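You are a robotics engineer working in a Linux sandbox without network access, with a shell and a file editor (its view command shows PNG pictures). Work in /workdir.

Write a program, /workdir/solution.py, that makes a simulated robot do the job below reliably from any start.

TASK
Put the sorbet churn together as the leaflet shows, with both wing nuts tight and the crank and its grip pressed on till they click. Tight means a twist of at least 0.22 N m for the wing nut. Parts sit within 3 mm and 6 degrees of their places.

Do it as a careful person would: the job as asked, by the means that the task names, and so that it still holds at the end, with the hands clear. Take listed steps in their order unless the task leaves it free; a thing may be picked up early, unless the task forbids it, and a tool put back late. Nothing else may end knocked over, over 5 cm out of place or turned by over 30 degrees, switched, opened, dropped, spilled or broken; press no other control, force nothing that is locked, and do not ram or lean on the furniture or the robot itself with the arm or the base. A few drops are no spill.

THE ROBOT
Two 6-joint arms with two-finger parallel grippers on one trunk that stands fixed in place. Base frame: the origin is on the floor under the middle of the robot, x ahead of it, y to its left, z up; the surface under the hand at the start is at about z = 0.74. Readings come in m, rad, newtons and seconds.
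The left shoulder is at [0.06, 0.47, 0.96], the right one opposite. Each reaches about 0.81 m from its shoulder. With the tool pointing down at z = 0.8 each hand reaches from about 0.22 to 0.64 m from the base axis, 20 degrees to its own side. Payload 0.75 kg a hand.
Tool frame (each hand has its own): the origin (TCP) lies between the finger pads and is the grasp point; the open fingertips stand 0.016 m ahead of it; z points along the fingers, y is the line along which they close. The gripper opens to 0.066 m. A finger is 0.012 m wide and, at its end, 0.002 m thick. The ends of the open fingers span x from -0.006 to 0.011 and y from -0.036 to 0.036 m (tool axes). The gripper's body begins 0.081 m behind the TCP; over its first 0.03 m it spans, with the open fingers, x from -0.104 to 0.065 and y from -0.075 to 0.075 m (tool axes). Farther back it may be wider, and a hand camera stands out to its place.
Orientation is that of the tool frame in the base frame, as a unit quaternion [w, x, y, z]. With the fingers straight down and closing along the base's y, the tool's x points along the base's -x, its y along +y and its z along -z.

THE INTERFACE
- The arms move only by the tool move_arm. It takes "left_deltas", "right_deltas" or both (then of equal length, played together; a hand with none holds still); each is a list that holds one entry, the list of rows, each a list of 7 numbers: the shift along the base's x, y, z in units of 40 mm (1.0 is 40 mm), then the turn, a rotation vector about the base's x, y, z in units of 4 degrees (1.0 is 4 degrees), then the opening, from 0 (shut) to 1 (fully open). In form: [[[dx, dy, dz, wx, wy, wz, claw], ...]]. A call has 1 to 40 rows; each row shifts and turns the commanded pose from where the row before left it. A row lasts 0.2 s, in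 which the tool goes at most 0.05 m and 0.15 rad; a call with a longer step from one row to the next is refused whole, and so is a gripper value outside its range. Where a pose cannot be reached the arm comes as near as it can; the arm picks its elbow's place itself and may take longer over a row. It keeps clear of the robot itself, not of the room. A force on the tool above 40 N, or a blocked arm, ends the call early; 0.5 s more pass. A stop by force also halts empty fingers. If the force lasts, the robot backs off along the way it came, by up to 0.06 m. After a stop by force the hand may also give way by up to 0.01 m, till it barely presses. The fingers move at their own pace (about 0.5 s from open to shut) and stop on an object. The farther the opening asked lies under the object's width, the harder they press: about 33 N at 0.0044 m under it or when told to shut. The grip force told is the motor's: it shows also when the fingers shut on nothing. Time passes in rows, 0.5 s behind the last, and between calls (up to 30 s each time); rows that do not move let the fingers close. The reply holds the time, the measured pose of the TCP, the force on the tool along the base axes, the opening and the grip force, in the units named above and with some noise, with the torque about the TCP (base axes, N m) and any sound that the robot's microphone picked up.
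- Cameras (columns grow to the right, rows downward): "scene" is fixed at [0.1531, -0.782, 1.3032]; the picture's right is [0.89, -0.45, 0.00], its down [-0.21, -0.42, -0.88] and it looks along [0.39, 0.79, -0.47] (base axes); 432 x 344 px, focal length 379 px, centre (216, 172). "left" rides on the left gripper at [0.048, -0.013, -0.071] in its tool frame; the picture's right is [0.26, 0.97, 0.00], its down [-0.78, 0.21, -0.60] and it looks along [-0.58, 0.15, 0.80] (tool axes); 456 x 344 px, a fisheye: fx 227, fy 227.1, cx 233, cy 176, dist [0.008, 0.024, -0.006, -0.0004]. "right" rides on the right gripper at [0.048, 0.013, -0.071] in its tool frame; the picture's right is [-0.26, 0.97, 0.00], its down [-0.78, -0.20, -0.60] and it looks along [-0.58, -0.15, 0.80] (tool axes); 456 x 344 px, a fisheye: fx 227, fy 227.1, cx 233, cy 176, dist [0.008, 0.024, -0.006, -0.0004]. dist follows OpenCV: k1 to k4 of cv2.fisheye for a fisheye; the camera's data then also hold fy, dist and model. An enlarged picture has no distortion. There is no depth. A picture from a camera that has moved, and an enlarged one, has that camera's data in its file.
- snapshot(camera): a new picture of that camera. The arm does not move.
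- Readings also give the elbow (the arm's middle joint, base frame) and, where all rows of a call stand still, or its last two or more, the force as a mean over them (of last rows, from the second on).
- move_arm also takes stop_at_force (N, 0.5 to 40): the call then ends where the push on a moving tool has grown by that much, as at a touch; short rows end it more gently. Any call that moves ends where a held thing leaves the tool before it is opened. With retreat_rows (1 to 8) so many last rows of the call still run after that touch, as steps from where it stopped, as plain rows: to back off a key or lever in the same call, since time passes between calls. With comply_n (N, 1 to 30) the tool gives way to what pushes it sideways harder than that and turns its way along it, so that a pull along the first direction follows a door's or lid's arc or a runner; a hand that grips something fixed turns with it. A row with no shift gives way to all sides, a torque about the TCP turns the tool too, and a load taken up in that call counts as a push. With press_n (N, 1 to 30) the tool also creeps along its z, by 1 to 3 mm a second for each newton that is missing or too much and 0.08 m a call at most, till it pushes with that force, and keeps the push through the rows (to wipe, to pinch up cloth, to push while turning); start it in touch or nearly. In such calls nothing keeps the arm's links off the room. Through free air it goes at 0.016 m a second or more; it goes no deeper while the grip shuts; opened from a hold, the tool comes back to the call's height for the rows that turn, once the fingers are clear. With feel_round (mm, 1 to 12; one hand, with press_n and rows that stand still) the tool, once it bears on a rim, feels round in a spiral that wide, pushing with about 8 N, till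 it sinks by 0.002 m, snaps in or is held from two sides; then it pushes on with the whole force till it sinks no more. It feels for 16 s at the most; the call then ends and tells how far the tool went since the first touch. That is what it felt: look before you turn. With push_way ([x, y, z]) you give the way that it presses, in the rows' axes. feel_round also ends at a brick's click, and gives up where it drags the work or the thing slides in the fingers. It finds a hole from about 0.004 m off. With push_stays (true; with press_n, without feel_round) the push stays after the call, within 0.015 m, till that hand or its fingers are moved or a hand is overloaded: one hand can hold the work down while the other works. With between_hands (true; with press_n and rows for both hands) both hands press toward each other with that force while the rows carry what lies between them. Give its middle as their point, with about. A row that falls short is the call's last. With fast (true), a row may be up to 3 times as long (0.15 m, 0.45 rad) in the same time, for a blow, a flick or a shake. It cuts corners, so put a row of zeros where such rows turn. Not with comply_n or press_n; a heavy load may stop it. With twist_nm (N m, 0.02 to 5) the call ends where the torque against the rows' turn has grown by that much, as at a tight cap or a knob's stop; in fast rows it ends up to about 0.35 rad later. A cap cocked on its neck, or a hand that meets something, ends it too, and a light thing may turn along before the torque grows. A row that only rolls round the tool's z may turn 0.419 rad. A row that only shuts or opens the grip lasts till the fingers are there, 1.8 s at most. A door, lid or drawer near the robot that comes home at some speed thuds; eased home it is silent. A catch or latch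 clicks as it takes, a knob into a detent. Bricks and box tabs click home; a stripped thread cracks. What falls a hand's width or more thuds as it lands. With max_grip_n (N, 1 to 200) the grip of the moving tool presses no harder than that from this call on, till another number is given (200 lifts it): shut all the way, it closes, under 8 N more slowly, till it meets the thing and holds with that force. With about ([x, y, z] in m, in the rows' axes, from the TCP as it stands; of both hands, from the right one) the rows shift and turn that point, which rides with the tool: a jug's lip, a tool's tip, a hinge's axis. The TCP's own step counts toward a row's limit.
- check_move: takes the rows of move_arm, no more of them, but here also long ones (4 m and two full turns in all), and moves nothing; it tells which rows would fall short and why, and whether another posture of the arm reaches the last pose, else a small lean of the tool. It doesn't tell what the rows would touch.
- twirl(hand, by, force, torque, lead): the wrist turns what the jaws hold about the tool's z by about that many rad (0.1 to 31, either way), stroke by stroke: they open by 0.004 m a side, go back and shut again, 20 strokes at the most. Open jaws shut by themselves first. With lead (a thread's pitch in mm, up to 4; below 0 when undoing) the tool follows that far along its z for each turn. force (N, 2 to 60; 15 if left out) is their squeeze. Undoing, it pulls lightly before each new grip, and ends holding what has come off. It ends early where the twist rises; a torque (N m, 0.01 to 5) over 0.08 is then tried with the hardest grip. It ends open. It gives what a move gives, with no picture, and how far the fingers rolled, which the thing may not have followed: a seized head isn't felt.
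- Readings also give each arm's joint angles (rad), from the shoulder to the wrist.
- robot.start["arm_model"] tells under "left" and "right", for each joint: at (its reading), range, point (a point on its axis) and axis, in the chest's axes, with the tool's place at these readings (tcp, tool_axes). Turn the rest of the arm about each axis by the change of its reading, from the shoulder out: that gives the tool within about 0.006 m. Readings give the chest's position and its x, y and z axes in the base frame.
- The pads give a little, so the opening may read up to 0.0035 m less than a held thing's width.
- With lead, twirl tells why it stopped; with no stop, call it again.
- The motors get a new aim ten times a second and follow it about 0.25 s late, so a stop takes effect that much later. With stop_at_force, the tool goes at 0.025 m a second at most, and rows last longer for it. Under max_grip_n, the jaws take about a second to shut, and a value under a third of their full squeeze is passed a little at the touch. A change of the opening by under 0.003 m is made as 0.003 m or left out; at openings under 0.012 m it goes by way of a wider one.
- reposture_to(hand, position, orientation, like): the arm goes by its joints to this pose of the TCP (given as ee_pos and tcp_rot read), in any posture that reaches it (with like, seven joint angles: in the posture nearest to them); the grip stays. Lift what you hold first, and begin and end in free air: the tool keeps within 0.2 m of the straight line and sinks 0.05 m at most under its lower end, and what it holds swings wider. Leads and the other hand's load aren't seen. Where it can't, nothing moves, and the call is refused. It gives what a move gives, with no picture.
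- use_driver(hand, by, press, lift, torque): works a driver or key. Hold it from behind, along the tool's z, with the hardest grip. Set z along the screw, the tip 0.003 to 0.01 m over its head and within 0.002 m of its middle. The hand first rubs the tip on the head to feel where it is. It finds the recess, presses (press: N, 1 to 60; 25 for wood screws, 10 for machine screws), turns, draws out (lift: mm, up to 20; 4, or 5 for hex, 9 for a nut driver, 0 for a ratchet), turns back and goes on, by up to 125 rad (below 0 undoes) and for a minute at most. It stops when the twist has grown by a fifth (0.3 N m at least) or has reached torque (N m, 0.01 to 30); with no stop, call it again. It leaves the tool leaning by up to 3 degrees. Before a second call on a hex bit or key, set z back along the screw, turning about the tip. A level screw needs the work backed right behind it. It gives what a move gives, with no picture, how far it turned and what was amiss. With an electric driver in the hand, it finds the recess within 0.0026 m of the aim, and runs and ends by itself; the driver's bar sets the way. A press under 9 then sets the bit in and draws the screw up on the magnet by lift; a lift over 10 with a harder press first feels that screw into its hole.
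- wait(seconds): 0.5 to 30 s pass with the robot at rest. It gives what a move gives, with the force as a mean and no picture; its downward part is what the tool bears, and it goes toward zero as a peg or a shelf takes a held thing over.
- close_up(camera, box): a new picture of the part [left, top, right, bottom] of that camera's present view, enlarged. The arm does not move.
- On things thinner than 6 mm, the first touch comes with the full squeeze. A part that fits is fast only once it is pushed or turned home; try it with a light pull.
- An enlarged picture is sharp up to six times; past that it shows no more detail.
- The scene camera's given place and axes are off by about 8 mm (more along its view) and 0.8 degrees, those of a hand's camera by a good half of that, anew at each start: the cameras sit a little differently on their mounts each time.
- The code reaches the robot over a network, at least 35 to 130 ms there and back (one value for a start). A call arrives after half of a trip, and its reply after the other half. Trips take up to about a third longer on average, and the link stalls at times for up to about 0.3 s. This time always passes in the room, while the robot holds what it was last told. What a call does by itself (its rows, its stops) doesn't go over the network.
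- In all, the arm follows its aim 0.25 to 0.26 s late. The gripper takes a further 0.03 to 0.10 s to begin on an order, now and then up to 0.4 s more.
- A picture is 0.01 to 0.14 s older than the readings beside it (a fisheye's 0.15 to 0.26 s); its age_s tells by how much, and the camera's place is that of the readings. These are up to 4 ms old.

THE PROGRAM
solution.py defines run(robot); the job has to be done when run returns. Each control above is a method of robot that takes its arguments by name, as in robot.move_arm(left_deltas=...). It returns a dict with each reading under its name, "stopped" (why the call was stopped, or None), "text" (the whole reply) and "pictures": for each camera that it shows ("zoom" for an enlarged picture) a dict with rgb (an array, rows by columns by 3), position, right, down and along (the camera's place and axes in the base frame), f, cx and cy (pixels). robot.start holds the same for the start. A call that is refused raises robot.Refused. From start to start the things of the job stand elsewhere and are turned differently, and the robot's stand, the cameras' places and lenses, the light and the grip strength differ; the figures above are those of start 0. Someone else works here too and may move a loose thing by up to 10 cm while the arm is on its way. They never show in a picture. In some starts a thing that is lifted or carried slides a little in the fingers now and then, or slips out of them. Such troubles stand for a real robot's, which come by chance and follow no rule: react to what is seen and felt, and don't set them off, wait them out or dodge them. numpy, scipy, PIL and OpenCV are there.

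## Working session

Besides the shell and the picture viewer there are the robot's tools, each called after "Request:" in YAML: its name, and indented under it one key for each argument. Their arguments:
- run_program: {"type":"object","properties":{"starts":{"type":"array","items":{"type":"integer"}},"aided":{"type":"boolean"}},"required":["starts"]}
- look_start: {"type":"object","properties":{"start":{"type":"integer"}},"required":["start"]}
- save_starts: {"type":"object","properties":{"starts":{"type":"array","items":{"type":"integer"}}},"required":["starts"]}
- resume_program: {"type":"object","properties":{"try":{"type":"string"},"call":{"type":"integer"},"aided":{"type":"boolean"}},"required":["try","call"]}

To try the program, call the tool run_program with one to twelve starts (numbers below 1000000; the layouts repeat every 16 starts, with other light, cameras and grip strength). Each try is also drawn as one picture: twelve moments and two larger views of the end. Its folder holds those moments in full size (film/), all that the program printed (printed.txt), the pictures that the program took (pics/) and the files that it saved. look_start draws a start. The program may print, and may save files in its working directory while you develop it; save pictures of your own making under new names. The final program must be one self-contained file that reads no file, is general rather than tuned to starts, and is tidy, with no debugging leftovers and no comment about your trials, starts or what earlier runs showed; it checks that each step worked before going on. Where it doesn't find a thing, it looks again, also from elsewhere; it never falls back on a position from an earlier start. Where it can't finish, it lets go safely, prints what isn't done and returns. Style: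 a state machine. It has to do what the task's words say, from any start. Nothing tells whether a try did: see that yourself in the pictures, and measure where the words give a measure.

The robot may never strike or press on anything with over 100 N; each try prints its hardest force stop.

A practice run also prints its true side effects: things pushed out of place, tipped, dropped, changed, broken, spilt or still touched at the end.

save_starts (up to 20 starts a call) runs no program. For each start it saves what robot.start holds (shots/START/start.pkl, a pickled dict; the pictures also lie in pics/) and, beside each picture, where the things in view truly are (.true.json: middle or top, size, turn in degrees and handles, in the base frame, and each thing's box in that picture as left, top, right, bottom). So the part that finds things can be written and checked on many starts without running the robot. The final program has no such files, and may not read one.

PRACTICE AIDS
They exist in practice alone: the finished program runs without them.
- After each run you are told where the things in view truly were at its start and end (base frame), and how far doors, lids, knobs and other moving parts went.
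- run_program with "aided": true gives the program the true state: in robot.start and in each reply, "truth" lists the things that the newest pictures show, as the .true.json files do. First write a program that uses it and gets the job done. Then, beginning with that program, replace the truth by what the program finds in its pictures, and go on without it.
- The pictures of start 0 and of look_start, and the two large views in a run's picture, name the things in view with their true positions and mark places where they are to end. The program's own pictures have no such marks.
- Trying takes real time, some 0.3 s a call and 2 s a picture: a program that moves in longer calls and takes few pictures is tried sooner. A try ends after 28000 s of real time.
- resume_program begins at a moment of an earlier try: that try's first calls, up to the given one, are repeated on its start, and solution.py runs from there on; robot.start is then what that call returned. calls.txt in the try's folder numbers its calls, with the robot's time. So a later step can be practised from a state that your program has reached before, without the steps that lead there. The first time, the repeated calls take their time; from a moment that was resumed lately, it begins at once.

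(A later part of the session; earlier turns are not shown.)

Request:
run_program:
  starts: [0,1,2,3,4,5,6,7,10,13]
  aided: true

```text
start 0: the program ran to its end; ended at 1222 s after 1020 calls; force stops 1, the hardest at 40 N; side effects: churn nut1 is still touched; churn nut2 is still touched; picture: runs/040_start0/film.png
truly, at the start (base frame, m): churn tub middle [0.607, 0.059, 0.839], turned -90.0 degrees; churn can middle [0.417, -0.118, 0.804], turned -3.0 degrees; cold pack middle [0.686, -0.181, 0.814], turned 107.0 degrees; cold pack middle [0.411, 0.018, 0.814], turned -108.0 degrees; cold pack middle [0.439, -0.211, 0.814], turned 5.0 degrees; cold pack middle [0.42, 0.164, 0.814], turned -138.0 degrees; dasher middle [0.588, 0.401, 0.747], turned -90.0 degrees; can lid middle [0.563, -0.135, 0.755], turned -84.0 degrees; churn bridge middle [0.532, 0.281, 0.749], turned -178.0 degrees; brass bush middle [0.583, -0.392, 0.751], turned -132.0 degrees; wing nut middle [0.672, -0.357, 0.751], turned -75.0 degrees; wing nut middle [0.379, -0.322, 0.751], turned 75.0 degrees; crank middle [0.584, -0.261, 0.751], turned -126.0 degrees; crank grip middle [0.472, -0.304, 0.754], turned -129.0 degrees
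truly, at the end (base frame, m): churn tub middle [0.415, -0.093, 0.839], turned -41.0 degrees; churn can middle [0.414, -0.093, 0.822], turned 46.0 degrees; cold pack middle [0.476, -0.088, 0.832], turned 95.0 degrees; cold pack middle [0.352, -0.097, 0.832], turned -86.0 degrees; cold pack middle [0.418, -0.154, 0.832], turned 5.0 degrees; cold pack middle [0.41, -0.031, 0.832], turned -176.0 degrees; dasher middle [0.415, -0.093, 0.861], turned -131.0 degrees; can lid middle [0.415, -0.093, 0.893], turned 67.0 degrees; churn bridge middle [0.416, -0.093, 0.921], turned 139.0 degrees; brass bush middle [0.415, -0.092, 0.925], turned -20.0 degrees; wing nut middle [0.332, -0.019, 0.96], turned -11.0 degrees; wing nut middle [0.33, -0.02, 0.941], turned 65.0 degrees; crank middle [0.584, -0.261, 0.751], turned -126.0 degrees; crank grip middle [0.472, -0.304, 0.754], turned -129.0 degrees
check: the pack is beside its place
check: the pack is beside its place
check: the pack is beside its place
insert: the bush cannot be brought to its place as it is held
screw: the nut is not where it was
insert: the nut does not go in
insert: the tub is not where it was
insert: something is in the way of the right hand

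start 1: the program ran to its end; ended at 1657 s after 1240 calls; force stops 0; side effects: none; picture: runs/040_start1/film.png
truly, at the start (base frame, m): churn tub middle [0.615, 0.096, 0.839], turned -97.0 degrees; churn can middle [0.433, -0.121, 0.804], turned -4.0 degrees; cold pack middle [0.682, -0.253, 0.814], turned 9.0 degrees; cold pack middle [0.44, -0.005, 0.814], turned -134.0 degrees; cold pack middle [0.43, -0.22, 0.814], turned -15.0 degrees; cold pack middle [0.42, 0.134, 0.814], turned -41.0 degrees; dasher middle [0.595, 0.427, 0.747], turned -73.0 degrees; can lid middle [0.599, -0.127, 0.755], turned -145.0 degrees; churn bridge middle [0.511, 0.298, 0.749], turned -177.0 degrees; brass bush middle [0.459, -0.293, 0.751], turned -2.0 degrees; wing nut middle [0.693, -0.382, 0.751], turned -94.0 degrees; wing nut middle [0.389, -0.337, 0.751], turned -79.0 degrees; crank middle [0.544, -0.301, 0.758], turned -90.0 degrees; crank grip middle [0.607, -0.38, 0.753], turned -95.0 degrees
truly, at the end (base frame, m): churn tub middle [0.427, -0.094, 0.839], turned -38.0 degrees; churn can middle [0.428, -0.094, 0.822], turned -58.0 degrees; cold pack middle [0.49, -0.087, 0.832], turned 97.0 degrees; cold pack middle [0.368, -0.102, 0.832], turned -83.0 degrees; cold pack middle [0.435, -0.155, 0.832], turned 7.0 degrees; cold pack middle [0.419, -0.033, 0.832], turned -174.0 degrees; dasher middle [0.427, -0.094, 0.861], turned 124.0 degrees; can lid middle [0.427, -0.094, 0.893], turned 99.0 degrees; churn bridge middle [0.428, -0.094, 0.921], turned 142.0 degrees; brass bush middle [0.427, -0.093, 0.925], turned -6.0 degrees; wing nut middle [0.515, -0.163, 0.935], turned 91.0 degrees; wing nut middle [0.339, -0.025, 0.935],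 turned -76.0 degrees; crank middle [0.398, -0.113, 0.962], turned -57.0 degrees; crank grip middle [0.381, -0.152, 0.901], turned -84.0 degrees; sorbet churn leaflet middle [0.891, -0.191, 0.873], turned -87.0 degrees
check: the pack is beside its place
pick: the bush is not where it was
check: the tub is not where it was
check: the nut is beside its place
insert: the tub is not where it was
check: the crank is not where it was
check: the grip is not where it was
choose: no hand can move the grip

start 2: the program ran to its end; ended at 1571 s after 1150 calls; force stops 0; side effects: none; picture: runs/040_start2/film.png
truly, at the start (base frame, m): churn tub middle [0.518, 0.066, 0.839], turned -89.0 degrees; churn can middle [0.293, -0.095, 0.804], turned -162.0 degrees; cold pack middle [0.462, -0.13, 0.814], turned 93.0 degrees; cold pack middle [0.297, 0.035, 0.814], turned -94.0 degrees; cold pack middle [0.299, -0.192, 0.814], turned -5.0 degrees; cold pack middle [0.325, 0.171, 0.814], turned 135.0 degrees; dasher middle [0.511, 0.398, 0.747], turned -78.0 degrees; can lid middle [0.563, -0.179, 0.755], turned -173.0 degrees; churn bridge middle [0.482, 0.287, 0.749], turned -177.0 degrees; brass bush middle [0.361, -0.305, 0.751], turned -2.0 degrees; wing nut middle [0.487, -0.384, 0.751], turned -166.0 degrees; wing nut middle [0.551, -0.277, 0.751], turned 4.0 degrees; crank middle [0.477, -0.333, 0.751], turned 179.0 degrees; crank grip middle [0.618, -0.351, 0.754], turned -83.0 degrees
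truly, at the end (base frame, m): churn tub middle [0.38, -0.083, 0.839], turned -39.0 degrees; churn can middle [0.381, -0.084, 0.822], turned -131.0 degrees; cold pack middle [0.442, -0.08, 0.832], turned 95.0 degrees; cold pack middle [0.321, -0.091, 0.832], turned -84.0 degrees; cold pack middle [0.387, -0.145, 0.832], turned 7.0 degrees; cold pack middle [0.372, -0.024, 0.832], turned -174.0 degrees; dasher middle [0.381, -0.084, 0.861], turned -159.0 degrees; can lid middle [0.381, -0.084, 0.893], turned -134.0 degrees; churn bridge middle [0.381, -0.084, 0.921], turned 141.0 degrees; brass bush middle [0.381, -0.085, 0.925], turned -74.0 degrees; wing nut middle [0.293, -0.013, 0.935], turned -122.0 degrees; wing nut middle [0.467, -0.154, 0.942], turned 171.0 degrees; crank middle [0.477, -0.333, 0.751], turned 179.0 degrees; crank grip middle [0.618, -0.351, 0.754], turned -83.0 degrees
pick: the can has slipped out of the fingers
pick: the can has slipped out of the fingers
check: the pack is beside its place
pick: a move was refused: row 8 steps farther than a row can; nothing moved
check: the tub is not where it was
screw: the nut is not where it was
recover: a move was refused: row 10 steps farther than a row can; nothing moved
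choose: the nut is not to be found
CRASH after Lost('the nut is not where it was')

start 3: the program ran to its end; ended at 330 s after 256 calls; force stops 0; side effects: none; picture: runs/040_start3/film.png
truly, at the start (base frame, m): churn tub middle [0.568, -0.032, 0.839], turned -86.0 degrees; churn can middle [0.388, -0.216, 0.804], turned -6.0 degrees; cold pack middle [0.552, -0.325, 0.814], turned 178.0 degrees; cold pack middle [0.378, -0.097, 0.814], turned 71.0 degrees; cold pack middle [0.386, -0.326, 0.814], turned 16.0 degrees; cold pack middle [0.338, 0.14, 0.814], turned -104.0 degrees; dasher middle [0.564, 0.314, 0.747], turned -117.0 degrees; can lid middle [0.555, -0.235, 0.755], turned -86.0 degrees; churn bridge middle [0.531, 0.186, 0.749], turned -179.0 degrees; brass bush middle [0.68, -0.354, 0.751], turned 119.0 degrees; wing nut middle [0.365, -0.422, 0.751], turned -112.0 degrees; wing nut middle [0.466, -0.48, 0.751], turned 33.0 degrees; crank middle [0.584, -0.411, 0.751], turned -28.0 degrees; crank grip middle [0.704, -0.425, 0.754], turned -11.0 degrees
truly, at the end (base frame, m): churn tub middle [0.568, -0.032, 0.839], turned -86.0 degrees; churn can middle [0.388, -0.216, 0.804], turned -6.0 degrees; cold pack middle [0.552, -0.325, 0.814], turned 178.0 degrees; cold pack middle [0.378, -0.097, 0.814], turned 71.0 degrees; cold pack middle [0.386, -0.326, 0.814], turned 16.0 degrees; cold pack middle [0.338, 0.14, 0.814], turned -104.0 degrees; dasher middle [0.564, 0.314, 0.747], turned -117.0 degrees; can lid middle [0.555, -0.235, 0.755], turned -86.0 degrees; churn bridge middle [0.531, 0.186, 0.749], turned -179.0 degrees; brass bush middle [0.68, -0.354, 0.751], turned 119.0 degrees; wing nut middle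 [0.365, -0.422, 0.751], turned -112.0 degrees; wing nut middle [0.466, -0.48, 0.751], turned 33.0 degrees; crank middle [0.584, -0.411, 0.751], turned -28.0 degrees; crank grip middle [0.704, -0.425, 0.754], turned -11.0 degrees
survey: the right arm could not be calibrated
survey: the left arm could not be calibrated
survey: the right arm could not be calibrated
survey: the right arm could not be calibrated
survey: the right arm could not be calibrated
survey: the right arm could not be calibrated
survey: the right arm could not be calibrated
survey: the right arm could not be calibrated

start 4: the program ran to its end; ended at 1159 s after 935 calls; force stops 0; side effects: none; picture: runs/040_start4/film.png
truly, at the start (base frame, m): churn tub middle [0.496, 0.068, 0.839], turned -83.0 degrees; churn can middle [0.303, -0.089, 0.804], turned 176.0 degrees; cold pack middle [0.415, -0.243, 0.814], turned 176.0 degrees; cold pack middle [0.325, 0.057, 0.814], turned -86.0 degrees; cold pack middle [0.527, -0.374, 0.814], turned -176.0 degrees; cold pack middle [0.297, 0.215, 0.814], turned 86.0 degrees; dasher middle [0.493, 0.347, 0.747], turned -79.0 degrees; can lid middle [0.493, -0.139, 0.755], turned -90.0 degrees; churn bridge middle [0.516, 0.245, 0.749], turned -179.0 degrees; brass bush middle [0.382, -0.369, 0.751], turned -75.0 degrees; wing nut middle [0.294, -0.171, 0.751], turned 8.0 degrees; wing nut middle [0.313, -0.259, 0.751], turned -74.0 degrees; crank middle [0.513, -0.321, 0.758], turned -88.0 degrees; crank grip middle [0.294, -0.334, 0.754], turned -5.0 degrees; sorbet churn leaflet middle [0.739, -0.174, 0.873], turned -88.0 degrees
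truly, at the end (base frame, m): churn tub middle [0.378, -0.08, 0.839], turned -37.0 degrees; churn can middle [0.378, -0.081, 0.822], turned -175.0 degrees; cold pack middle [0.388, -0.141, 0.832], turned 8.0 degrees; cold pack middle [0.368, -0.016, 0.832], turned -171.0 degrees; cold pack middle [0.317, -0.09, 0.832], turned -82.0 degrees; cold pack middle [0.44, -0.07, 0.832], turned 99.0 degrees; dasher middle [0.377, -0.081, 0.861], turned -172.0 degrees; can lid middle [0.378, -0.081, 0.893], turned -112.0 degrees; churn bridge middle [0.377, -0.08, 0.921], turned 143.0 degrees; brass bush middle [0.377, -0.081, 0.925], turned -66.0 degrees; wing nut middle [0.294, -0.171, 0.751], turned 8.0 degrees; wing nut middle [0.288, -0.014, 0.935], turned 46.0 degrees; crank middle [0.513, -0.321, 0.758], turned -88.0 degrees; crank grip middle [0.294, -0.334, 0.754], turned -5.0 degrees
check: the pack is beside its place
check: the pack is beside its place
insert: the pack cannot be brought to its place as it is held
choose: no hand can move the nut
choose: no hand can move the nut
choose: no hand can move the nut
choose: no hand can move the nut
choose: no hand can move the nut

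start 5: the program ran to its end; ended at 630 s after 475 calls; force stops 1, the hardest at 40 N; side effects: churn pack2 is still touched; picture: runs/040_start5/film.png
truly, at the start (base frame, m): churn tub middle [0.613, 0.04, 0.839], turned -70.0 degrees; churn can middle [0.41, -0.144, 0.804], turned 168.0 degrees; cold pack middle [0.57, -0.29, 0.814], turned 180.0 degrees; cold pack middle [0.394, -0.026, 0.814], turned -89.0 degrees; cold pack middle [0.43, -0.27, 0.814], turned 0.0 degrees; cold pack middle [0.442, 0.118, 0.814], turned -92.0 degrees; dasher middle [0.614, 0.376, 0.747], turned -107.0 degrees; can lid middle [0.688, -0.192, 0.755], turned -59.0 degrees; churn bridge middle [0.526, 0.233, 0.749], turned 179.0 degrees; brass bush middle [0.582, -0.436, 0.751], turned -101.0 degrees; wing nut middle [0.771, -0.319, 0.751], turned -172.0 degrees; wing nut middle [0.503, -0.437, 0.751], turned -111.0 degrees; crank middle [0.569, -0.358, 0.758], turned -96.0 degrees; crank grip middle [0.395, -0.379, 0.753], turned 169.0 degrees
truly, at the end (base frame, m): churn tub middle [0.428, -0.096, 0.839], turned -47.0 degrees; churn can middle [0.428, -0.095, 0.822], turned 120.0 degrees; cold pack middle [0.57, -0.29, 0.814], turned 180.0 degrees; cold pack middle [0.425, -0.16, 0.98], turned -2.0 degrees; cold pack middle [0.426, -0.155, 0.832], turned -1.0 degrees; cold pack middle [0.368, 0.099, 0.814], turned -90.0 degrees; dasher middle [0.614, 0.376, 0.747], turned -107.0 degrees; can lid middle [0.688, -0.192, 0.755], turned -59.0 degrees; churn bridge middle [0.526, 0.233, 0.749], turned 179.0 degrees; brass bush middle [0.582, -0.436, 0.751], turned -101.0 degrees; wing nut middle [0.771, -0.319, 0.751], turned -172.0 degrees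; wing nut middle [0.503, -0.437, 0.751], turned -111.0 degrees; crank middle [0.569, -0.358, 0.758], turned -96.0 degrees; crank grip middle [0.395, -0.379, 0.753], turned 169.0 degrees
check: the pack is beside its place
insert: something is in the way of the right hand
insert: something is in the way of the right hand
insert: something is in the way of the right hand
insert: something is in the way of the right hand
insert: something is in the way of the right hand
insert: something is in the way of the right hand
insert: something is in the way of the right hand

start 6: the program ran to its end; ended at 1406 s after 1127 calls; force stops 1, the hardest at 40 N; side effects: none; picture: runs/040_start6/film.png
truly, at the start (base frame, m): churn tub middle [0.498, 0.036, 0.839], turned -103.0 degrees; churn can middle [0.34, -0.17, 0.804], turned 0.0 degrees; cold pack middle [0.47, -0.29, 0.814], turned -180.0 degrees; cold pack middle [0.302, -0.069, 0.814], turned -154.0 degrees; cold pack middle [0.328, -0.262, 0.814], turned -9.0 degrees; cold pack middle [0.295, 0.113, 0.814], turned 102.0 degrees; dasher middle [0.523, 0.374, 0.747], turned -98.0 degrees; can lid middle [0.479, -0.187, 0.755], turned -28.0 degrees; churn bridge middle [0.481, 0.242, 0.749], turned 180.0 degrees; brass bush middle [0.301, -0.321, 0.751], turned -84.0 degrees; wing nut middle [0.349, -0.441, 0.751], turned -51.0 degrees; wing nut middle [0.364, -0.361, 0.751], turned -131.0 degrees; crank middle [0.464, -0.373, 0.758], turned -79.0 degrees; crank grip middle [0.548, -0.374, 0.753], turned 156.0 degrees
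truly, at the end (base frame, m): churn tub middle [0.377, -0.096, 0.839], turned -45.0 degrees; churn can middle [0.378, -0.096, 0.822], turned -28.0 degrees; cold pack middle [0.317, -0.095, 0.832], turned -90.0 degrees; cold pack middle [0.378, -0.033, 0.832], turned 179.0 degrees; cold pack middle [0.377, -0.158, 0.832], turned 1.0 degrees; cold pack middle [0.439, -0.095, 0.832], turned 91.0 degrees; dasher middle [0.377, -0.096, 0.861], turned 131.0 degrees; can lid middle [0.378, -0.096, 0.893], turned 7.0 degrees; churn bridge middle [0.377, -0.096, 0.921], turned 136.0 degrees; brass bush middle [0.377, -0.096, 0.925], turned -114.0 degrees; wing nut middle [0.297, -0.017, 0.935], turned 47.0 degrees; wing nut middle [0.457, -0.175, 0.935], turned 171.0 degrees; crank middle [0.351, -0.12, 0.962], turned -47.0 degrees; crank grip middle [0.323, -0.146, 0.981], turned -63.0 degrees; folded blue t-shirt middle [0.431, -0.605, 0.771], turned -89.0 degrees
pick: a move was refused: row 6 steps farther than a row can; nothing moved
check: the pack is beside its place
check: the tub is not where it was
The churn is put together.

start 7: the program ran to its end; ended at 1390 s after 1070 calls; force stops 1, the hardest at 40 N; side effects: none; picture: runs/040_start7/film.png
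truly, at the start (base frame, m): churn tub middle [0.508, -0.069, 0.839], turned -6.0 degrees; churn can middle [0.317, -0.273, 0.804], turned -10.0 degrees; cold pack middle [0.597, -0.285, 0.814], turned 51.0 degrees; cold pack middle [0.301, -0.111, 0.814], turned -162.0 degrees; cold pack middle [0.324, -0.369, 0.814], turned -1.0 degrees; cold pack middle [0.323, 0.038, 0.814], turned -85.0 degrees; dasher middle [0.471, 0.275, 0.747], turned -80.0 degrees; can lid middle [0.464, -0.302, 0.755], turned -106.0 degrees; churn bridge middle [0.489, 0.139, 0.749], turned 175.0 degrees; brass bush middle [0.594, -0.509, 0.751], turned 5.0 degrees; wing nut middle [0.378, -0.538, 0.751], turned -123.0 degrees; wing nut middle [0.297, -0.542, 0.751], turned 128.0 degrees; crank middle [0.464, -0.436, 0.751], turned -121.0 degrees; crank grip middle [0.282, -0.44, 0.753], turned 164.0 degrees; folded blue t-shirt middle [0.431, -0.705, 0.771], turned -89.0 degrees; folded blue t-shirt middle [0.43, -0.713, 0.75], turned -91.0 degrees
truly, at the end (base frame, m): churn tub middle [0.357, -0.085, 0.839], turned -32.0 degrees; churn can middle [0.357, -0.086, 0.822], turned -12.0 degrees; cold pack middle [0.418, -0.071, 0.832], turned 103.0 degrees; cold pack middle [0.344, -0.025, 0.832], turned -168.0 degrees; cold pack middle [0.37, -0.144, 0.832], turned 14.0 degrees; cold pack middle [0.298, -0.1, 0.832], turned -77.0 degrees; dasher middle [0.357, -0.085, 0.861], turned 149.0 degrees; can lid middle [0.356, -0.085, 0.893], turned -65.0 degrees; churn bridge middle [0.357, -0.084, 0.921], turned 148.0 degrees; brass bush middle [0.356, -0.084, 0.925], turned 6.0 degrees; wing nut middle [0.262, -0.026, 0.935], turned -129.0 degrees; wing nut middle [0.452, -0.144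, 0.935], turned 147.0 degrees; crank middle [0.375, -0.054, 0.962], turned 149.0 degrees; crank grip middle [0.394, -0.022, 0.981], turned -91.0 degrees; folded blue t-shirt middle [0.431, -0.705, 0.771], turned -89.0 degrees
check: the tub is not where it was
check: the tub is not where it was
The churn is put together.

start 10: the program ran to its end; ended at 1178 s after 894 calls; force stops 1, the hardest at 40 N; side effects: none; picture: runs/040_start10/film.png
truly, at the start (base frame, m): churn tub middle [0.576, -0.04, 0.839], turned -173.0 degrees; churn can middle [0.39, -0.22, 0.804], turned 0.0 degrees; cold pack middle [0.507, -0.236, 0.814], turned -83.0 degrees; cold pack middle [0.346, 0.001, 0.814], turned 43.0 degrees; cold pack middle [0.378, -0.314, 0.814], turned -3.0 degrees; cold pack middle [0.314, -0.205, 0.814], turned 90.0 degrees; dasher middle [0.511, 0.242, 0.747], turned -87.0 degrees; can lid middle [0.638, -0.26, 0.755], turned 144.0 degrees; churn bridge middle [0.46, 0.125, 0.749], turned -178.0 degrees; brass bush middle [0.472, -0.475, 0.751], turned -59.0 degrees; wing nut middle [0.687, -0.405, 0.751], turned -58.0 degrees; wing nut middle [0.359, -0.394, 0.751], turned -105.0 degrees; crank middle [0.557, -0.426, 0.758], turned -90.0 degrees; crank grip middle [0.433, -0.381, 0.754], turned 168.0 degrees
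truly, at the end (base frame, m): churn tub middle [0.386, -0.09, 0.839], turned 138.0 degrees; churn can middle [0.385, -0.09, 0.822], turned 33.0 degrees; cold pack middle [0.323, -0.093, 0.832], turned -87.0 degrees; cold pack middle [0.384, -0.026, 0.832], turned -178.0 degrees; cold pack middle [0.388, -0.152, 0.832], turned 4.0 degrees; cold pack middle [0.45, -0.085, 0.832], turned 94.0 degrees; dasher middle [0.38, -0.087, 0.861], turned -117.0 degrees; can lid middle [0.638, -0.26, 0.755], turned 144.0 degrees; churn bridge middle [0.46, 0.125, 0.749], turned -178.0 degrees; brass bush middle [0.472, -0.475, 0.751], turned -59.0 degrees; wing nut middle [0.687, -0.405, 0.751], turned -58.0 degrees; wing nut middle [0.359, -0.394, 0.751], turned -105.0 degrees; crank middle [0.557, -0.426, 0.758], turned -90.0 degrees; crank grip middle [0.433, -0.381, 0.754], turned 168.0 degrees
check: the pack is beside its place
insert: a move was refused: row 21 steps farther than a row can; nothing moved
check: the pack is beside its place
insert: the dasher does not go in
insert: the dasher does not go in
check: the dasher is not where it was
recover: the dasher is not to be found
choose: the dasher is not to be found

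start 13: the program ran to its end; ended at 1355 s after 1058 calls; force stops 0; side effects: none; picture: runs/040_start13/film.png
truly, at the start (base frame, m): churn tub middle [0.539, 0.152, 0.839], turned -84.0 degrees; churn can middle [0.379, -0.062, 0.804], turned 18.0 degrees; cold pack middle [0.617, -0.202, 0.814], turned 172.0 degrees; cold pack middle [0.354, 0.069, 0.814], turned 100.0 degrees; cold pack middle [0.378, -0.16, 0.814], turned 2.0 degrees; cold pack middle [0.374, 0.231, 0.814], turned 84.0 degrees; dasher middle [0.537, 0.477, 0.747], turned -113.0 degrees; can lid middle [0.618, -0.097, 0.755], turned 72.0 degrees; churn bridge middle [0.515, 0.346, 0.749], turned 179.0 degrees; brass bush middle [0.42, -0.239, 0.751], turned 167.0 degrees; wing nut middle [0.375, -0.308, 0.751], turned 99.0 degrees; wing nut middle [0.468, -0.334, 0.751], turned 179.0 degrees; crank middle [0.505, -0.263, 0.758], turned -84.0 degrees; crank grip middle [0.347, -0.245, 0.754], turned -152.0 degrees
truly, at the end (base frame, m): churn tub middle [0.367, -0.072, 0.839], turned -48.0 degrees; churn can middle [0.367, -0.071, 0.822], turned 59.0 degrees; cold pack middle [0.428, -0.072, 0.832], turned 88.0 degrees; cold pack middle [0.305, -0.067, 0.832], turned -93.0 degrees; cold pack middle [0.364, -0.132, 0.832], turned -2.0 degrees; cold pack middle [0.369, -0.009, 0.832], turned 177.0 degrees; dasher middle [0.367, -0.071, 0.861], turned -153.0 degrees; can lid middle [0.367, -0.071, 0.893], turned 70.0 degrees; churn bridge middle [0.367, -0.07, 0.921], turned 132.0 degrees; brass bush middle [0.368, -0.071, 0.925], turned -106.0 degrees; wing nut middle [0.292, 0.011, 0.935], turned 172.0 degrees; wing nut middle [0.442, -0.154, 0.935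], turned -173.0 degrees; crank middle [0.505, -0.263, 0.758], turned -84.0 degrees; crank grip middle [0.347, -0.245, 0.754], turned -152.0 degrees
insert: a move was refused: row 19 steps farther than a row can; nothing moved
check: the pack is beside its place
insert: the pack cannot be brought to its place as it is held
insert: the pack cannot be brought to its place as it is held
insert: the pack cannot be brought to its place as it is held
insert: a move was refused: row 1 steps farther than a row can; nothing moved
check: the tub is not where it was
check: the tub is not where it was
```

```bash
cd /workdir; sort -k2 -n /tmp/mem.log | tail -2; for s in 0 1 2 4 5 6 7 10 13; do echo "--- $s"; grep -h "CHECK pack\|CHECK can" runs/040_start$s/log.txt | sed 's/  */ /g; s/\[ /[/g' | cut -c1-210; done
```

```text
20:36:56 1951 4.40 1
20:39:56 1966 1.38 1
--- 0
 CHECK can miss[-0.1 0.7 -0.5 -0. -0. -0. ] mid[417.9 -95.4 821.8] tub[418. -96.2] y136.5 truth[('can', [0.418, -0.093, 0.822], 44.0, 0)][('tub', [0.419, -0.093, 0.839], -43.0, 0)]
 CHECK pack miss[-1.7 2.9 -0.1 -0.1 0.2 -0.6] mid[418.2 -156.5 832.3] tub[418. -96.2] y136.5 truth[('pack', [0.419, -0.153, 0.832], 2.0, 0)][('tub', [0.419, -0.093, 0.839], -43.0, 0)]
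 CHECK pack miss[-2.1 1.7 -0.1 0.1 -0. 0.6] mid[417.4 -157.8 832.2] tub[418. -96.2] y136.5 truth[('pack', [0.418, -0.155, 0.832], 3.0, 0)][('tub', [0.419, -0.093, 0.839], -43.0, 0)]
 CHECK pack miss[-0.5 2.2 -0.2 0.1 0. 1. ] mid[419. -157.4 832.1] tub[418. -96.2] y136.5 truth[('pack', [0.42, -0.154, 0.832], 3.0, 0)][('tub', [0.419, -0.093, 0.839], -43.0, 0)]
 CHECK pack miss[1.3 -0.3 -1. -0.5 -0.5 -0. ] mid[355.3 -97.5 831.4] tub[418. -96.2] y136.5 truth[('pack', [0.356, -0.095, 0.832], -88.0, 0)][('tub', [0.419, -0.093, 0.839], -43.0, 0)]
 CHECK pack miss[-0.3 0.5 -0.3 0.1 0. -0.8] mid[415.9 -32.5 832. ] tub[418. -96.2] y136.5 truth[('pack', [0.416, -0.031, 0.832], -178.0, 0)][('tub', [0.419, -0.093, 0.839], -43.0, 0)]
 CHECK pack miss[-1.4 2.5 -0.2 -0.2 -0.4 1.3] mid[479.4 -91.9 832.1] tub[418. -96.2] y136.5 truth[('pack', [0.479, -0.09, 0.832], 92.0, 0)][('tub', [0.419, -0.093, 0.839], -43.0, 0)]
 CHECK pack miss[-0.1 0.9 -0.3 -0.1 -0.2 0.5] mid[480.9 -93.6 832. ] tub[418. -96.2] y136.5 truth[('pack', [0.48, -0.091, 0.832], 92.0, 0)][('tub', [0.419, -0.093, 0.839], -43.0, 0)]
--- 1
 CHECK can miss[-0.7 0.6 -0.5 -0.1 -0.3 0. ] mid[422.6 -89. 822.3] tub[423.6 -89.8] y-40.7 truth[('can', [0.432, -0.089, 0.822], -60.0, 0)][('tub', [0.432, -0.089, 0.839], -41.0, 0)]
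 CHECK pack miss[1.9 -0.9 -0.6 -0.2 -0.1 0.3] mid[362.2 -95.1 832.3] tub[423.6 -89.8] y-40.7 truth[('pack', [0.372, -0.095, 0.832], -86.0, 0)][('tub', [0.432, -0.089, 0.839], -41.0, 0)]
 CHECK pack miss[-0.2 1.6 -0.1 0. 0. -0.3] mid[428.1 -151.3 832.8] tub[423.6 -89.8] y-40.7 truth[('pack', [0.438, -0.151, 0.832], 5.0, 0)][('tub', [0.432, -0.089, 0.839], -41.0, 0)]
 CHECK pack miss[1.3 -0.2 -0.5 0.2 -0.1 -0. ] mid[487.9 -85.5 832.4] tub[423.6 -89.8] y-40.7 truth[('pack', [0.496, -0.085, 0.832], 95.0, 0)][('tub', [0.432, -0.089, 0.839], -41.0, 0)]
 CHECK pack miss[3. -0.2 -0.3 0.1 -0.4 1.7] mid[421.5 -27. 832.6] tub[423.6 -89.8] y-40.7 truth[('pack', [0.43, -0.028, 0.832], -174.0, 0)][('tub', [0.432, -0.089, 0.839], -41.0, 0)]
 CHECK pack miss[-0.4 -0.3 -0.4 -0.2 -0.1 -1.1] mid[418.3 -26.7 832.5] tub[423.6 -89.8] y-40.7 truth[('pack', [0.427, -0.028, 0.832], -176.0, 0)][('tub', [0.432, -0.089, 0.839], -41.0, 0)]
--- 2
 CHECK can miss[0.7 -0.1 -0.4 -0.3 -0.2 -0.1] mid[380.6 -76.7 822. ] tub[380.1 -76.9] y142.6 truth[('can', [0.383, -0.075, 0.822], -129.0, 0)][('tub', [0.383, -0.075, 0.839], -37.0, 0)]
 CHECK pack miss[-0.1 1.8 0.3 -0.3 0.1 0.2] mid[388.4 -137.4 832.8] tub[380.1 -76.9] y142.6 truth[('pack', [0.391, -0.136, 0.832], 8.0, 0)][('tub', [0.383, -0.075, 0.839], -37.0, 0)]
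 CHECK pack miss[0.7 -2.3 -0.4 -0.1 -0.1 2.1] mid[317.9 -87.3 832.1] tub[380.1 -76.9] y142.6 truth[('pack', [0.322, -0.086, 0.832], -81.0, 0)][('tub', [0.383, -0.075, 0.839], -37.0, 0)]
 CHECK pack miss[1.8 -1.2 -0.4 -0.2 -0.1 0.1] mid[319.1 -86.3 832.1] tub[380.1 -76.9] y142.6 truth[('pack', [0.323, -0.085, 0.832], -83.0, 0)][('tub', [0.383, -0.075, 0.839], -37.0, 0)]
 CHECK pack miss[1.2 -1.2 -0.3 0.1 0.2 0.2] mid[444.3 -69.9 832.2] tub[380.1 -76.9] y142.6 truth[('pack', [0.446, -0.069, 0.832], 98.0, 0)][('tub', [0.383, -0.075, 0.839], -37.0, 0)]
 CHECK pack miss[-0.5 -0.8 -0.7 -0.2 -0.3 -0.6] mid[370.8 -14.8 831.9] tub[380.1 -76.9] y142.6 truth[('pack', [0.373, -0.015, 0.832], -173.0, 0)][('tub', [0.383, -0.075, 0.839], -37.0, 0)]
--- 4
 CHECK can miss[-0.1 -0.3 -0.5 0.2 -0.1 -0.1] mid[370.6 -84.7 820.9] tub[370.9 -84.1] y142.4 truth[('can', [0.379, -0.081, 0.822], -176.0, 0)][('tub', [0.379, -0.08, 0.839], -37.0, 0)]
 CHECK pack miss[1. -1.1 -0.8 -0.3 -0.3 -0.1] mid[308.8 -93. 830.7] tub[370.9 -84.1] y142.4 truth[('pack', [0.318, -0.089, 0.832], -82.0, 0)][('tub', [0.379, -0.08, 0.839], -37.0, 0)]
 CHECK pack miss[3.7 2.5 -0.6 -0. -0.1 1.3] mid[382.5 -144.4 830.9] tub[370.9 -84.1] y142.4 truth[('pack', [0.391, -0.14, 0.832], 9.0, 0)][('tub', [0.379, -0.08, 0.839], -37.0, 0)]
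 CHECK pack miss[-2.8 -1.2 -0.6 0.2 -0.1 0.2] mid[376. -148.3 830.9] tub[370.9 -84.1] y142.4 truth[('pack', [0.385, -0.144, 0.832], 8.0, 0)][('tub', [0.379, -0.08, 0.839], -37.0, 0)]
 CHECK pack miss[0.9 0.9 -0.6 -0.2 0. -0.5] mid[379.9 -145.7 830.9] tub[370.9 -84.1] y142.4 truth[('pack', [0.389, -0.141, 0.832], 7.0, 0)][('tub', [0.379, -0.08, 0.839], -37.0, 0)]
 CHECK pack miss[-0.2 1. -0.9 -0.4 -0.3 0.4] mid[362.2 -19.7 830.6] tub[370.9 -84.1] y142.4 truth[('pack', [0.37, -0.016, 0.832], -172.0, 0)][('tub', [0.379, -0.08, 0.839], -37.0, 0)]
 CHECK pack miss[0.5 0.8 -0.5 0.1 0. 0.5] mid[434.2 -75.3 830.9] tub[370.9 -84.1] y142.4 truth[('pack', [0.442, -0.071, 0.832], 98.0, 0)][('tub', [0.379, -0.08, 0.839], -37.0, 0)]
--- 5
 CHECK can miss[-0.1 0.9 -0.4 -0.1 -0.1 -0.1] mid[429.4 -97.9 821.6] tub[429.6 -99. ] y132.6 truth[('can', [0.428, -0.095, 0.822], 120.0, 0)][('tub', [0.428, -0.096, 0.839], -47.0, 0)]
 CHECK pack miss[0.2 2.5 -0.2 -0.4 -0. -0.6] mid[427.2 -159.2 831.9] tub[429.6 -99. ] y132.6 truth[('pack', [0.426, -0.155, 0.832], -2.0, 0)][('tub', [0.428, -0.096, 0.839], -47.0, 0)]
--- 6
 CHECK can miss[0.7 0.3 -0.5 0.2 -0.1 -0. ] mid[376.7 -90.8 821.1] tub[376.2 -90.9] y137.2 truth[('can', [0.379, -0.093, 0.822], -26.0, 0)][('tub', [0.379, -0.093, 0.839], -43.0, 0)]
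 CHECK pack miss[-0.3 -0.1 -0.3 -0.2 0.1 -0. ] mid[378.4 -154. 831.4] tub[376.2 -90.9] y137.2 truth[('pack', [0.381, -0.155, 0.832], 2.0, 0)][('tub', [0.379, -0.093, 0.839], -43.0, 0)]
 CHECK pack miss[1.7 0.7 0.1 -0.1 0.2 0.4] mid[314.9 -92.3 831.7] tub[376.2 -90.9] y137.2 truth[('pack', [0.319, -0.094, 0.832], -88.0, 0)][('tub', [0.379, -0.093, 0.839], -43.0, 0)]
 CHECK pack miss[2.8 -0.1 0.1 -0.1 -0.2 -1.7] mid[376.2 -27.6 831.8] tub[376.2 -90.9] y137.2 truth[('pack', [0.379, -0.031, 0.832], -179.0, 0)][('tub', [0.379, -0.093, 0.839], -43.0, 0)]
 CHECK pack miss[1.7 0.2 0.1 -0. -0.2 -1.2] mid[375.2 -27.3 831.8] tub[376.2 -90.9] y137.2 truth[('pack', [0.377, -0.03, 0.832], -179.0, 0)][('tub', [0.379, -0.093, 0.839], -43.0, 0)]
 CHECK pack miss[0.7 -0.3 -0.4 -0.1 -0.1 -0.7] mid[439.9 -88.6 831.3] tub[376.2 -90.9] y137.2 truth[('pack', [0.441, -0.091, 0.832], 92.0, 0)][('tub', [0.379, -0.093, 0.839], -43.0, 0)]
--- 7
 CHECK can miss[-0.4 -0.3 -0.4 0.2 0.1 0.1] mid[373.7 -86. 821.4] tub[374. -85.4] y142.1 truth[('can', [0.367, -0.078, 0.822], -17.0, 0)][('tub', [0.368, -0.078, 0.839], -37.0, 0)]
 CHECK pack miss[1.8 -0.6 -0.7 -0.3 -0.4 -0.5] mid[312.6 -93.5 831.2] tub[374. -85.4] y142.1 truth[('pack', [0.306, -0.086, 0.832], -82.0, 0)][('tub', [0.368, -0.078, 0.839], -37.0, 0)]
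 CHECK pack miss[-0.4 0.5 -0.6 -0.3 0.1 0. ] mid[381.6 -147.3 831.2] tub[374. -85.4] y142.1 truth[('pack', [0.375, -0.138, 0.832], 9.0, 0)][('tub', [0.368, -0.078, 0.839], -37.0, 0)]
 CHECK pack miss[1.2 -0.6 -0.4 -0. -0.1 -0.1] mid[437.9 -78.1 831.4] tub[374. -85.4] y142.1 truth[('pack', [0.43, -0.069, 0.832], 98.0, 0)][('tub', [0.368, -0.078, 0.839], -37.0, 0)]
 CHECK pack miss[0.5 0.5 -0.1 -0.1 -0.3 -0.3] mid[366.3 -22. 831.8] tub[374. -85.4] y142.1 truth[('pack', [0.358, -0.015, 0.832], -173.0, 0)][('tub', [0.368, -0.078, 0.839], -37.0, 0)]
--- 10
 CHECK can miss[0.1 0.7 -0.5 0. -0.5 -0.1] mid[384.5 -89.2 820.9] tub[385.1 -89.9] y138.1 truth[('can', [0.386, -0.089, 0.822], 31.0, 0)][('tub', [0.386, -0.09, 0.839], 138.0, 0)]
 CHECK pack miss[-1.4 1.8 -1.1 -0.3 -0.4 -4.6] mid[320. -91.4 830.3] tub[385.1 -89.9] y138.1 truth[('pack', [0.323, -0.091, 0.832], -91.0, 0)][('tub', [0.386, -0.09, 0.839], 138.0, 0)]
 CHECK pack miss[-0.6 -0. -1.2 -0.3 -0.4 -0.2] mid[320.7 -92.9 830.2] tub[385.1 -89.9] y138.1 truth[('pack', [0.323, -0.093, 0.832], -87.0, 0)][('tub', [0.386, -0.09, 0.839], 138.0, 0)]
 CHECK pack miss[-1.8 0.5 -0.2 0.1 -0.3 0.1] mid[386.3 -152.7 831.2] tub[385.1 -89.9] y138.1 truth[('pack', [0.388, -0.152, 0.832], 4.0, 0)][('tub', [0.386, -0.09, 0.839], 138.0, 0)]
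 CHECK pack miss[0.2 1.1 -0. -0. -0.2 -0. ] mid[448.3 -85.3 831.4] tub[385.1 -89.9] y138.1 truth[('pack', [0.449, -0.085, 0.832], 93.0, 0)][('tub', [0.386, -0.09, 0.839], 138.0, 0)]
 CHECK pack miss[2.5 1.5 -0.1 -0.2 -0.4 -1.4] mid[383.5 -25. 831.3] tub[385.1 -89.9] y138.1 truth[('pack', [0.385, -0.026, 0.832], -178.0, 0)][('tub', [0.386, -0.09, 0.839], 138.0, 0)]
 CHECK pack miss[1.6 1. -0.2 -0.1 -0.5 -1.4] mid[382.5 -25.6 831.2] tub[385.1 -89.9] y138.1 truth[('pack', [0.384, -0.026, 0.832], -178.0, 0)][('tub', [0.386, -0.09, 0.839], 138.0, 0)]
--- 13
 CHECK can miss[0.5 0.3 -0.5 0.1 -0.1 0. ] mid[372.3 -67.3 820.7] tub[372. -67.4] y131.4 truth[('can', [0.373, -0.068, 0.822], 58.0, 0)][('tub', [0.373, -0.068, 0.839], -49.0, 0)]
 CHECK pack miss[0.2 0.4 -0.3 -0.3 -0.1 0.3] mid[368. -129.8 830.9] tub[372. -67.4] y131.4 truth[('pack', [0.369, -0.129, 0.832], -3.0, 0)][('tub', [0.373, -0.068, 0.839], -49.0, 0)]
 CHECK pack miss[0.3 1.1 -0.3 -0.3 -0. -0.6] mid[309.1 -62. 831. ] tub[372. -67.4] y131.4 truth[('pack', [0.311, -0.062, 0.832], -94.0, 0)][('tub', [0.373, -0.068, 0.839], -49.0, 0)]
 CHECK pack miss[-1.1 1.2 -0.1 0.4 -0.1 -0.5] mid[374.7 -3.6 831.1] tub[372. -67.4] y131.4 truth[('pack', [0.375, -0.005, 0.832], 176.0, 0)][('tub', [0.373, -0.068, 0.839], -49.0, 0)]
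 CHECK pack miss[1.4 3.3 -1. -0.6 -0. 1.5] mid[436.6 -67.4 830.3] tub[372. -67.4] y131.4 truth[('pack', [0.436, -0.067, 0.832], 89.0, 0)][('tub', [0.373, -0.068, 0.839], -49.0, 0)]
 CHECK pack miss[-0.3 1.5 -0.4 -0.2 -0.1 0.1] mid[434.7 -69.6 830.9] tub[372. -67.4] y131.4 truth[('pack', [0.434, -0.07, 0.832], 87.0, 0)][('tub', [0.373, -0.068, 0.839], -49.0, 0)]
```

View /workdir/runs/040_start6/film.png

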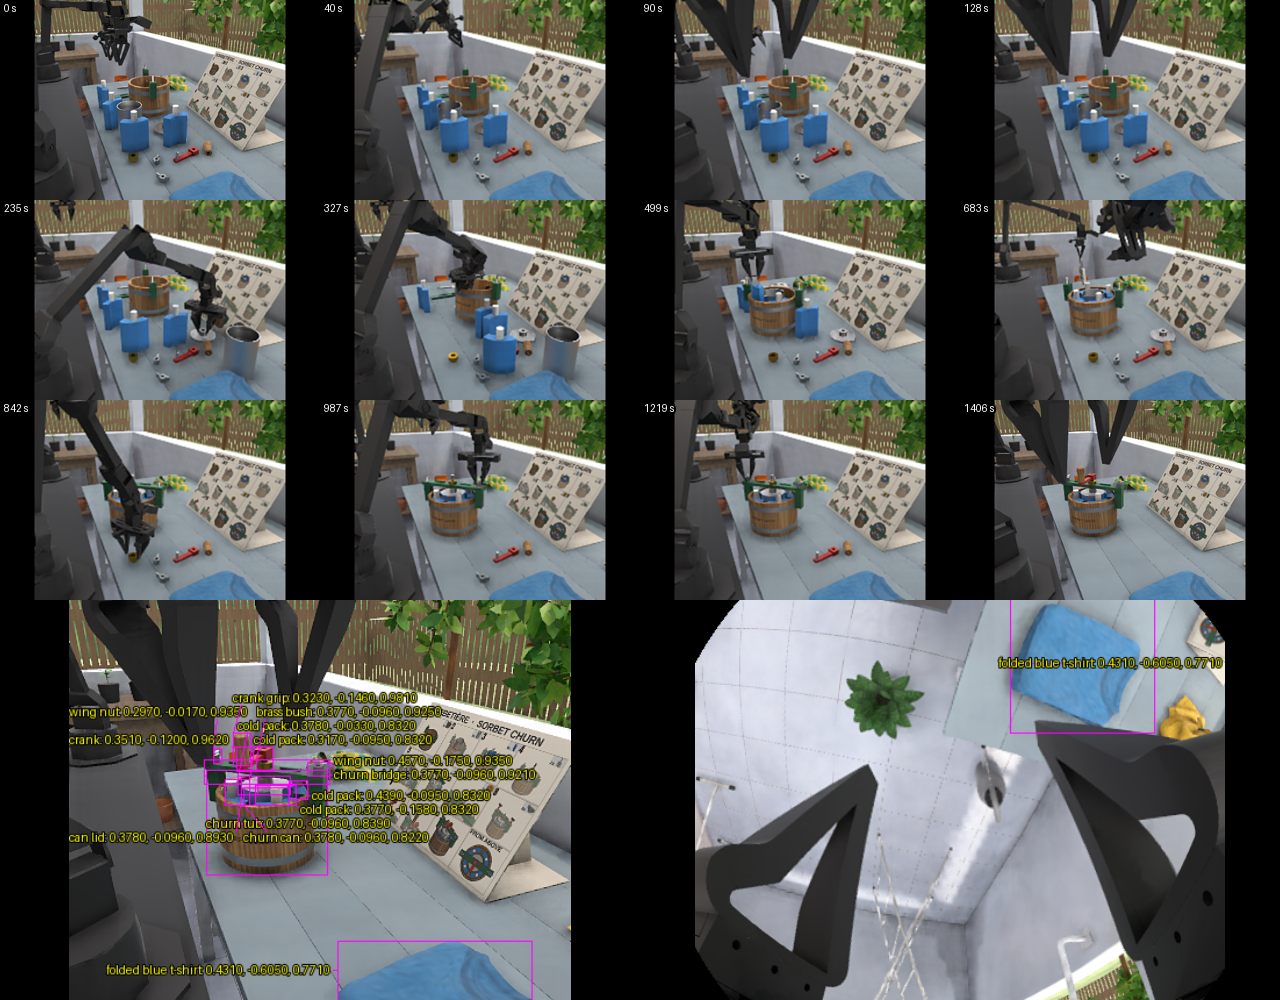

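```bash
cd /workdir && for s in 0 1 2 4 5 6 7 10 13; do echo "--- $s"; grep -h "^==\|TROUBLE" runs/040_start$s/log.txt | grep -v "== choose\|== check\|== let_go\|== set_down\|== draw_tub\|== recover" | sed 's/ cpu.*//; s/ cost[^ ]*//; s/\[[^]]*\]->\[[^]]*\]//; s/== //; s/  */ /g; s/TROUBLE/!!/; s/ right/R/; s/ left/L/; s/ lean/ /; s/pick //; s/insert #/i#/' | cut -c1-60 | tr '\n' ';'; echo; done
```

```text
--- 0
survey #0;canR 0/0 #117;lidR 15/15 #138;packR 0/0 #161;packR 20/20 #185;canR 0/0 #258;i#269;packR 0/0 #305;i#316; !! check the pack is beside its place;packR 0/0 #346;i#357; !! check the pack is beside its place;packR 0/0 #394;i#405;packR 0/0 #438;i#449;packL 30/30 #484;i#497;packR 40/40 #535;i#547; !! check the pack is beside its place;packR 20/20 #583;i#595;dasherL 1/90 #629;i#647;lidR 5/5 #685;i#696;bridgeL 35/35 #726;i#740;bushR 5/5 #765;i#778; !! insert the bush cannot be brought to its place as it is ;i#779;nutR 0/0 #806;i#819;screw #836; !! screw the nut is not where it was;nutR 20/20 #918;nutR 0/0 #941;i#952; !! insert the nut does not go in;i#985; !! insert the tub is not where it was;i#1004; !! insert something is in the way of theR hand;
--- 1
survey #0;canR 0/0 #117;lidR 20/20 #138;packR 0/0 #162;packR 20/20 #183;packL 0/0 #205;canR 0/0 #302;i#313;packR 0/0 #345;i#356;packR 0/0 #387;i#398;packR 30/30 #430;i#441;packL 0/0 #469;packR 30/30 #491;i#503; !! check the pack is beside its place;packR 30/30 #547;i#559;dasherL 1/90 #595;i#612;lidR 10/10 #659;i#671;bridgeL 35/35 #701;i#716;bushR 10/10 #748; !! the bush is not where it was;bushR 5/5 #765;i#776;nutR 0/0 #808;i#819;screw #840; !! check the tub is not where it was;nutR 20/20 #947;nutR 0/0 #971;i#982;screw #1009; !! check the nut is beside its place;crankR 5/6 #1105;i#1117; !! insert the tub is not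 where it was;i#1128;click #1154; !! check the crank is not where it was;gripR 27/60 #1177;i#1192;click #1214; !! check the grip is not where it was; !! choose no hand can move the grip;
--- 2
survey #0;canR 0/0 #117; !! the can has slipped out of the fingers; !! recover the can is not where it was;canR 0/0 #137; !! the can has slipped out of the fingers; !! recover the can is not where it was;canR 0/0 #157;packR 0/0 #179;packR 0/0 #200;packR 10/10 #221;canR 0/0 #289;i#300;packR 0/0 #338;i#349;packR 1/0 #378;i#389; !! check the pack is beside its place;packR 0/0 #422;i#434;packR 20/20 #477;i#488;packL 20/20 #521;i#533;dasherL 1/90 #569;i#587;lidR 10/10 #628;i#643;bridgeL 30/30 #673;i#684;bushR 5/5 #714;i#727;nutR 0/0 #755; !! a move was refused: row 8 steps farther than a row can; ;nutR 0/0 #756;i#768;screw #794; !! check the tub is not where it was;nutR 0/0 #900;i#912;screw #931; !! screw the nut is not where it was; !! recover a move was refused: row 10 steps farther than a ; !! choose the nut is not to be found;
--- 4
survey #0;canR 0/0 #125;lidR 0/0 #146;packL 0/0 #169;canR 0/0 #239;i#251;packR 0/0 #289;i#300;packR 0/0 #330;i#341; !! check the pack is beside its place;packR 0/0 #383;i#394; !! check the pack is beside its place;packR 0/0 #427;i#438; !! insert the pack cannot be brought to its place as it is ;put_back #439;packR 0/0 #450;i#461;packR 20/20 #496;i#508;packL 0/0 #544;packR 20/20 #566;i#578;dasherL 1/90 #613;i#630;lidR 0/0 #678;i#691;bridgeL 30/30 #721;i#732;bushR 0/0 #765;i#777;nutR 0/0 #804;i#815;screw #834; !! choose no hand can move the nut; !! choose no hand can move the nut; !! choose no hand can move the nut; !! choose no hand can move the nut; !! choose no hand can move the nut;
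--- 5
survey #0;canR 0/0 #117;packR 10/10 #140;packL 0/0 #161;canR 0/0 #265;i#278;packR 0/0 #310;i#321; !! check the pack is beside its place;packR 0/0 #353;i#364; !! insert something is in the way of theR hand;i#373; !! insert something is in the way of theR hand;i#383; !! insert something is in the way of theR hand;put_back #393;packR 0/0 #404;i#415; !! insert something is in the way of theR hand;i#426; !! insert something is in the way of theR hand;i#435; !! insert something is in the way of theR hand;put_back #445;packR 0/0 #456;i#467; !! insert something is in the way of theR hand;
--- 6
survey #0;canR 0/0 #117;lidR 0/0 #140; !! a move was refused: row 6 steps farther than a row can; ;lidR 0/0 #142;packR 0/0 #163;packR 0/0 #184;canR 0/0 #259;i#270;packR 0/0 #308;i#319;packR 0/0 #360;i#371;packR 20/20 #411;i#422; !! check the pack is beside its place;packR 20/20 #457;i#469;packR 30/30 #502;i#514;dasherL 1/90 #551;i#568;lidR 0/0 #605;i#617;bridgeL 30/30 #653;i#665;bushR 0/0 #703;i#715;nutR 0/0 #744;i#756;screw #774; !! check the tub is not where it was;nutR 0/0 #889;i#903;screw #918;crankR 0/1 #1026;i#1037;click #1059;gripR 22/65 #1083;i#1094;click #1113;finish #1124;
--- 7
survey #0;packR 0/0 #154;packR 10/10 #178;canR 0/0 #240;i#251;packR 0/0 #283;i#295;packR 0/0 #331;i#344;packR 20/20 #372;i#386;packR 20/20 #419;i#430;dasherL 1/90 #463;i#480;lidR 0/0 #519;i#532;bridgeL 30/30 #568;i#584;bushR 0/0 #615;i#628;nutR 0/0 #664;i#676;screw #699; !! check the tub is not where it was;nutR 0/0 #812;i#825;screw #846; !! check the tub is not where it was;crankR 40/50 #957;crankR 0/0 #978;i#991;click #1006;gripR 47/40 #1023;i#1034;click #1056;finish #1068;
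--- 10
survey #0;canR 0/0 #117;packR 0/0 #139;packR 0/0 #160;packR 10/10 #182;canR 0/0 #270;i#281;packR 1/0 #322;i#333; !! check the pack is beside its place;packR 0/0 #368;i#380;packR 0/0 #416;i#427;packR 20/20 #456;i#468; !! insert a move was refused: row 21 steps farther than a r;i#472;packR 20/20 #511;i#522; !! check the pack is beside its place;packR 20/20 #559;i#571;dasherL 1/90 #602;i#624; !! insert the dasher does not go in;i#666; !! insert the dasher does not go in;i#684; !! check the dasher is not where it was; !! recover the dasher is not to be found; !! choose the dasher is not to be found;
--- 13
survey #0;canR 0/0 #117;packR 0/0 #139;packR 20/20 #160;packL 0/0 #181;canR 0/0 #248;i#259;packR 0/0 #299;i#310;packR 0/0 #343;i#354;packL 20/20 #384;i#398;packR 30/30 #429;i#440; !! insert a move was refused: row 19 steps farther than a r;i#444; !! check the pack is beside its place;packR 20/20 #491;i#505; !! insert the pack cannot be brought to its place as it is ;put_back #508;packR 20/20 #518;i#529; !! insert the pack cannot be brought to its place as it is ;i#530; !! insert the pack cannot be brought to its place as it is ;i#531;dasherL 1/90 #577;i#594;lidR 30/30 #632;i#644;bridgeL 20/20 #681;i#695;bushR 10/10 #731;i#743;nutR 0/0 #781;i#792; !! insert a move was refused: row 1 steps farther than a ro;i#797;screw #814; !! check the tub is not where it was;nutR 0/0 #923;i#934;screw #960; !! check the tub is not where it was;
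```

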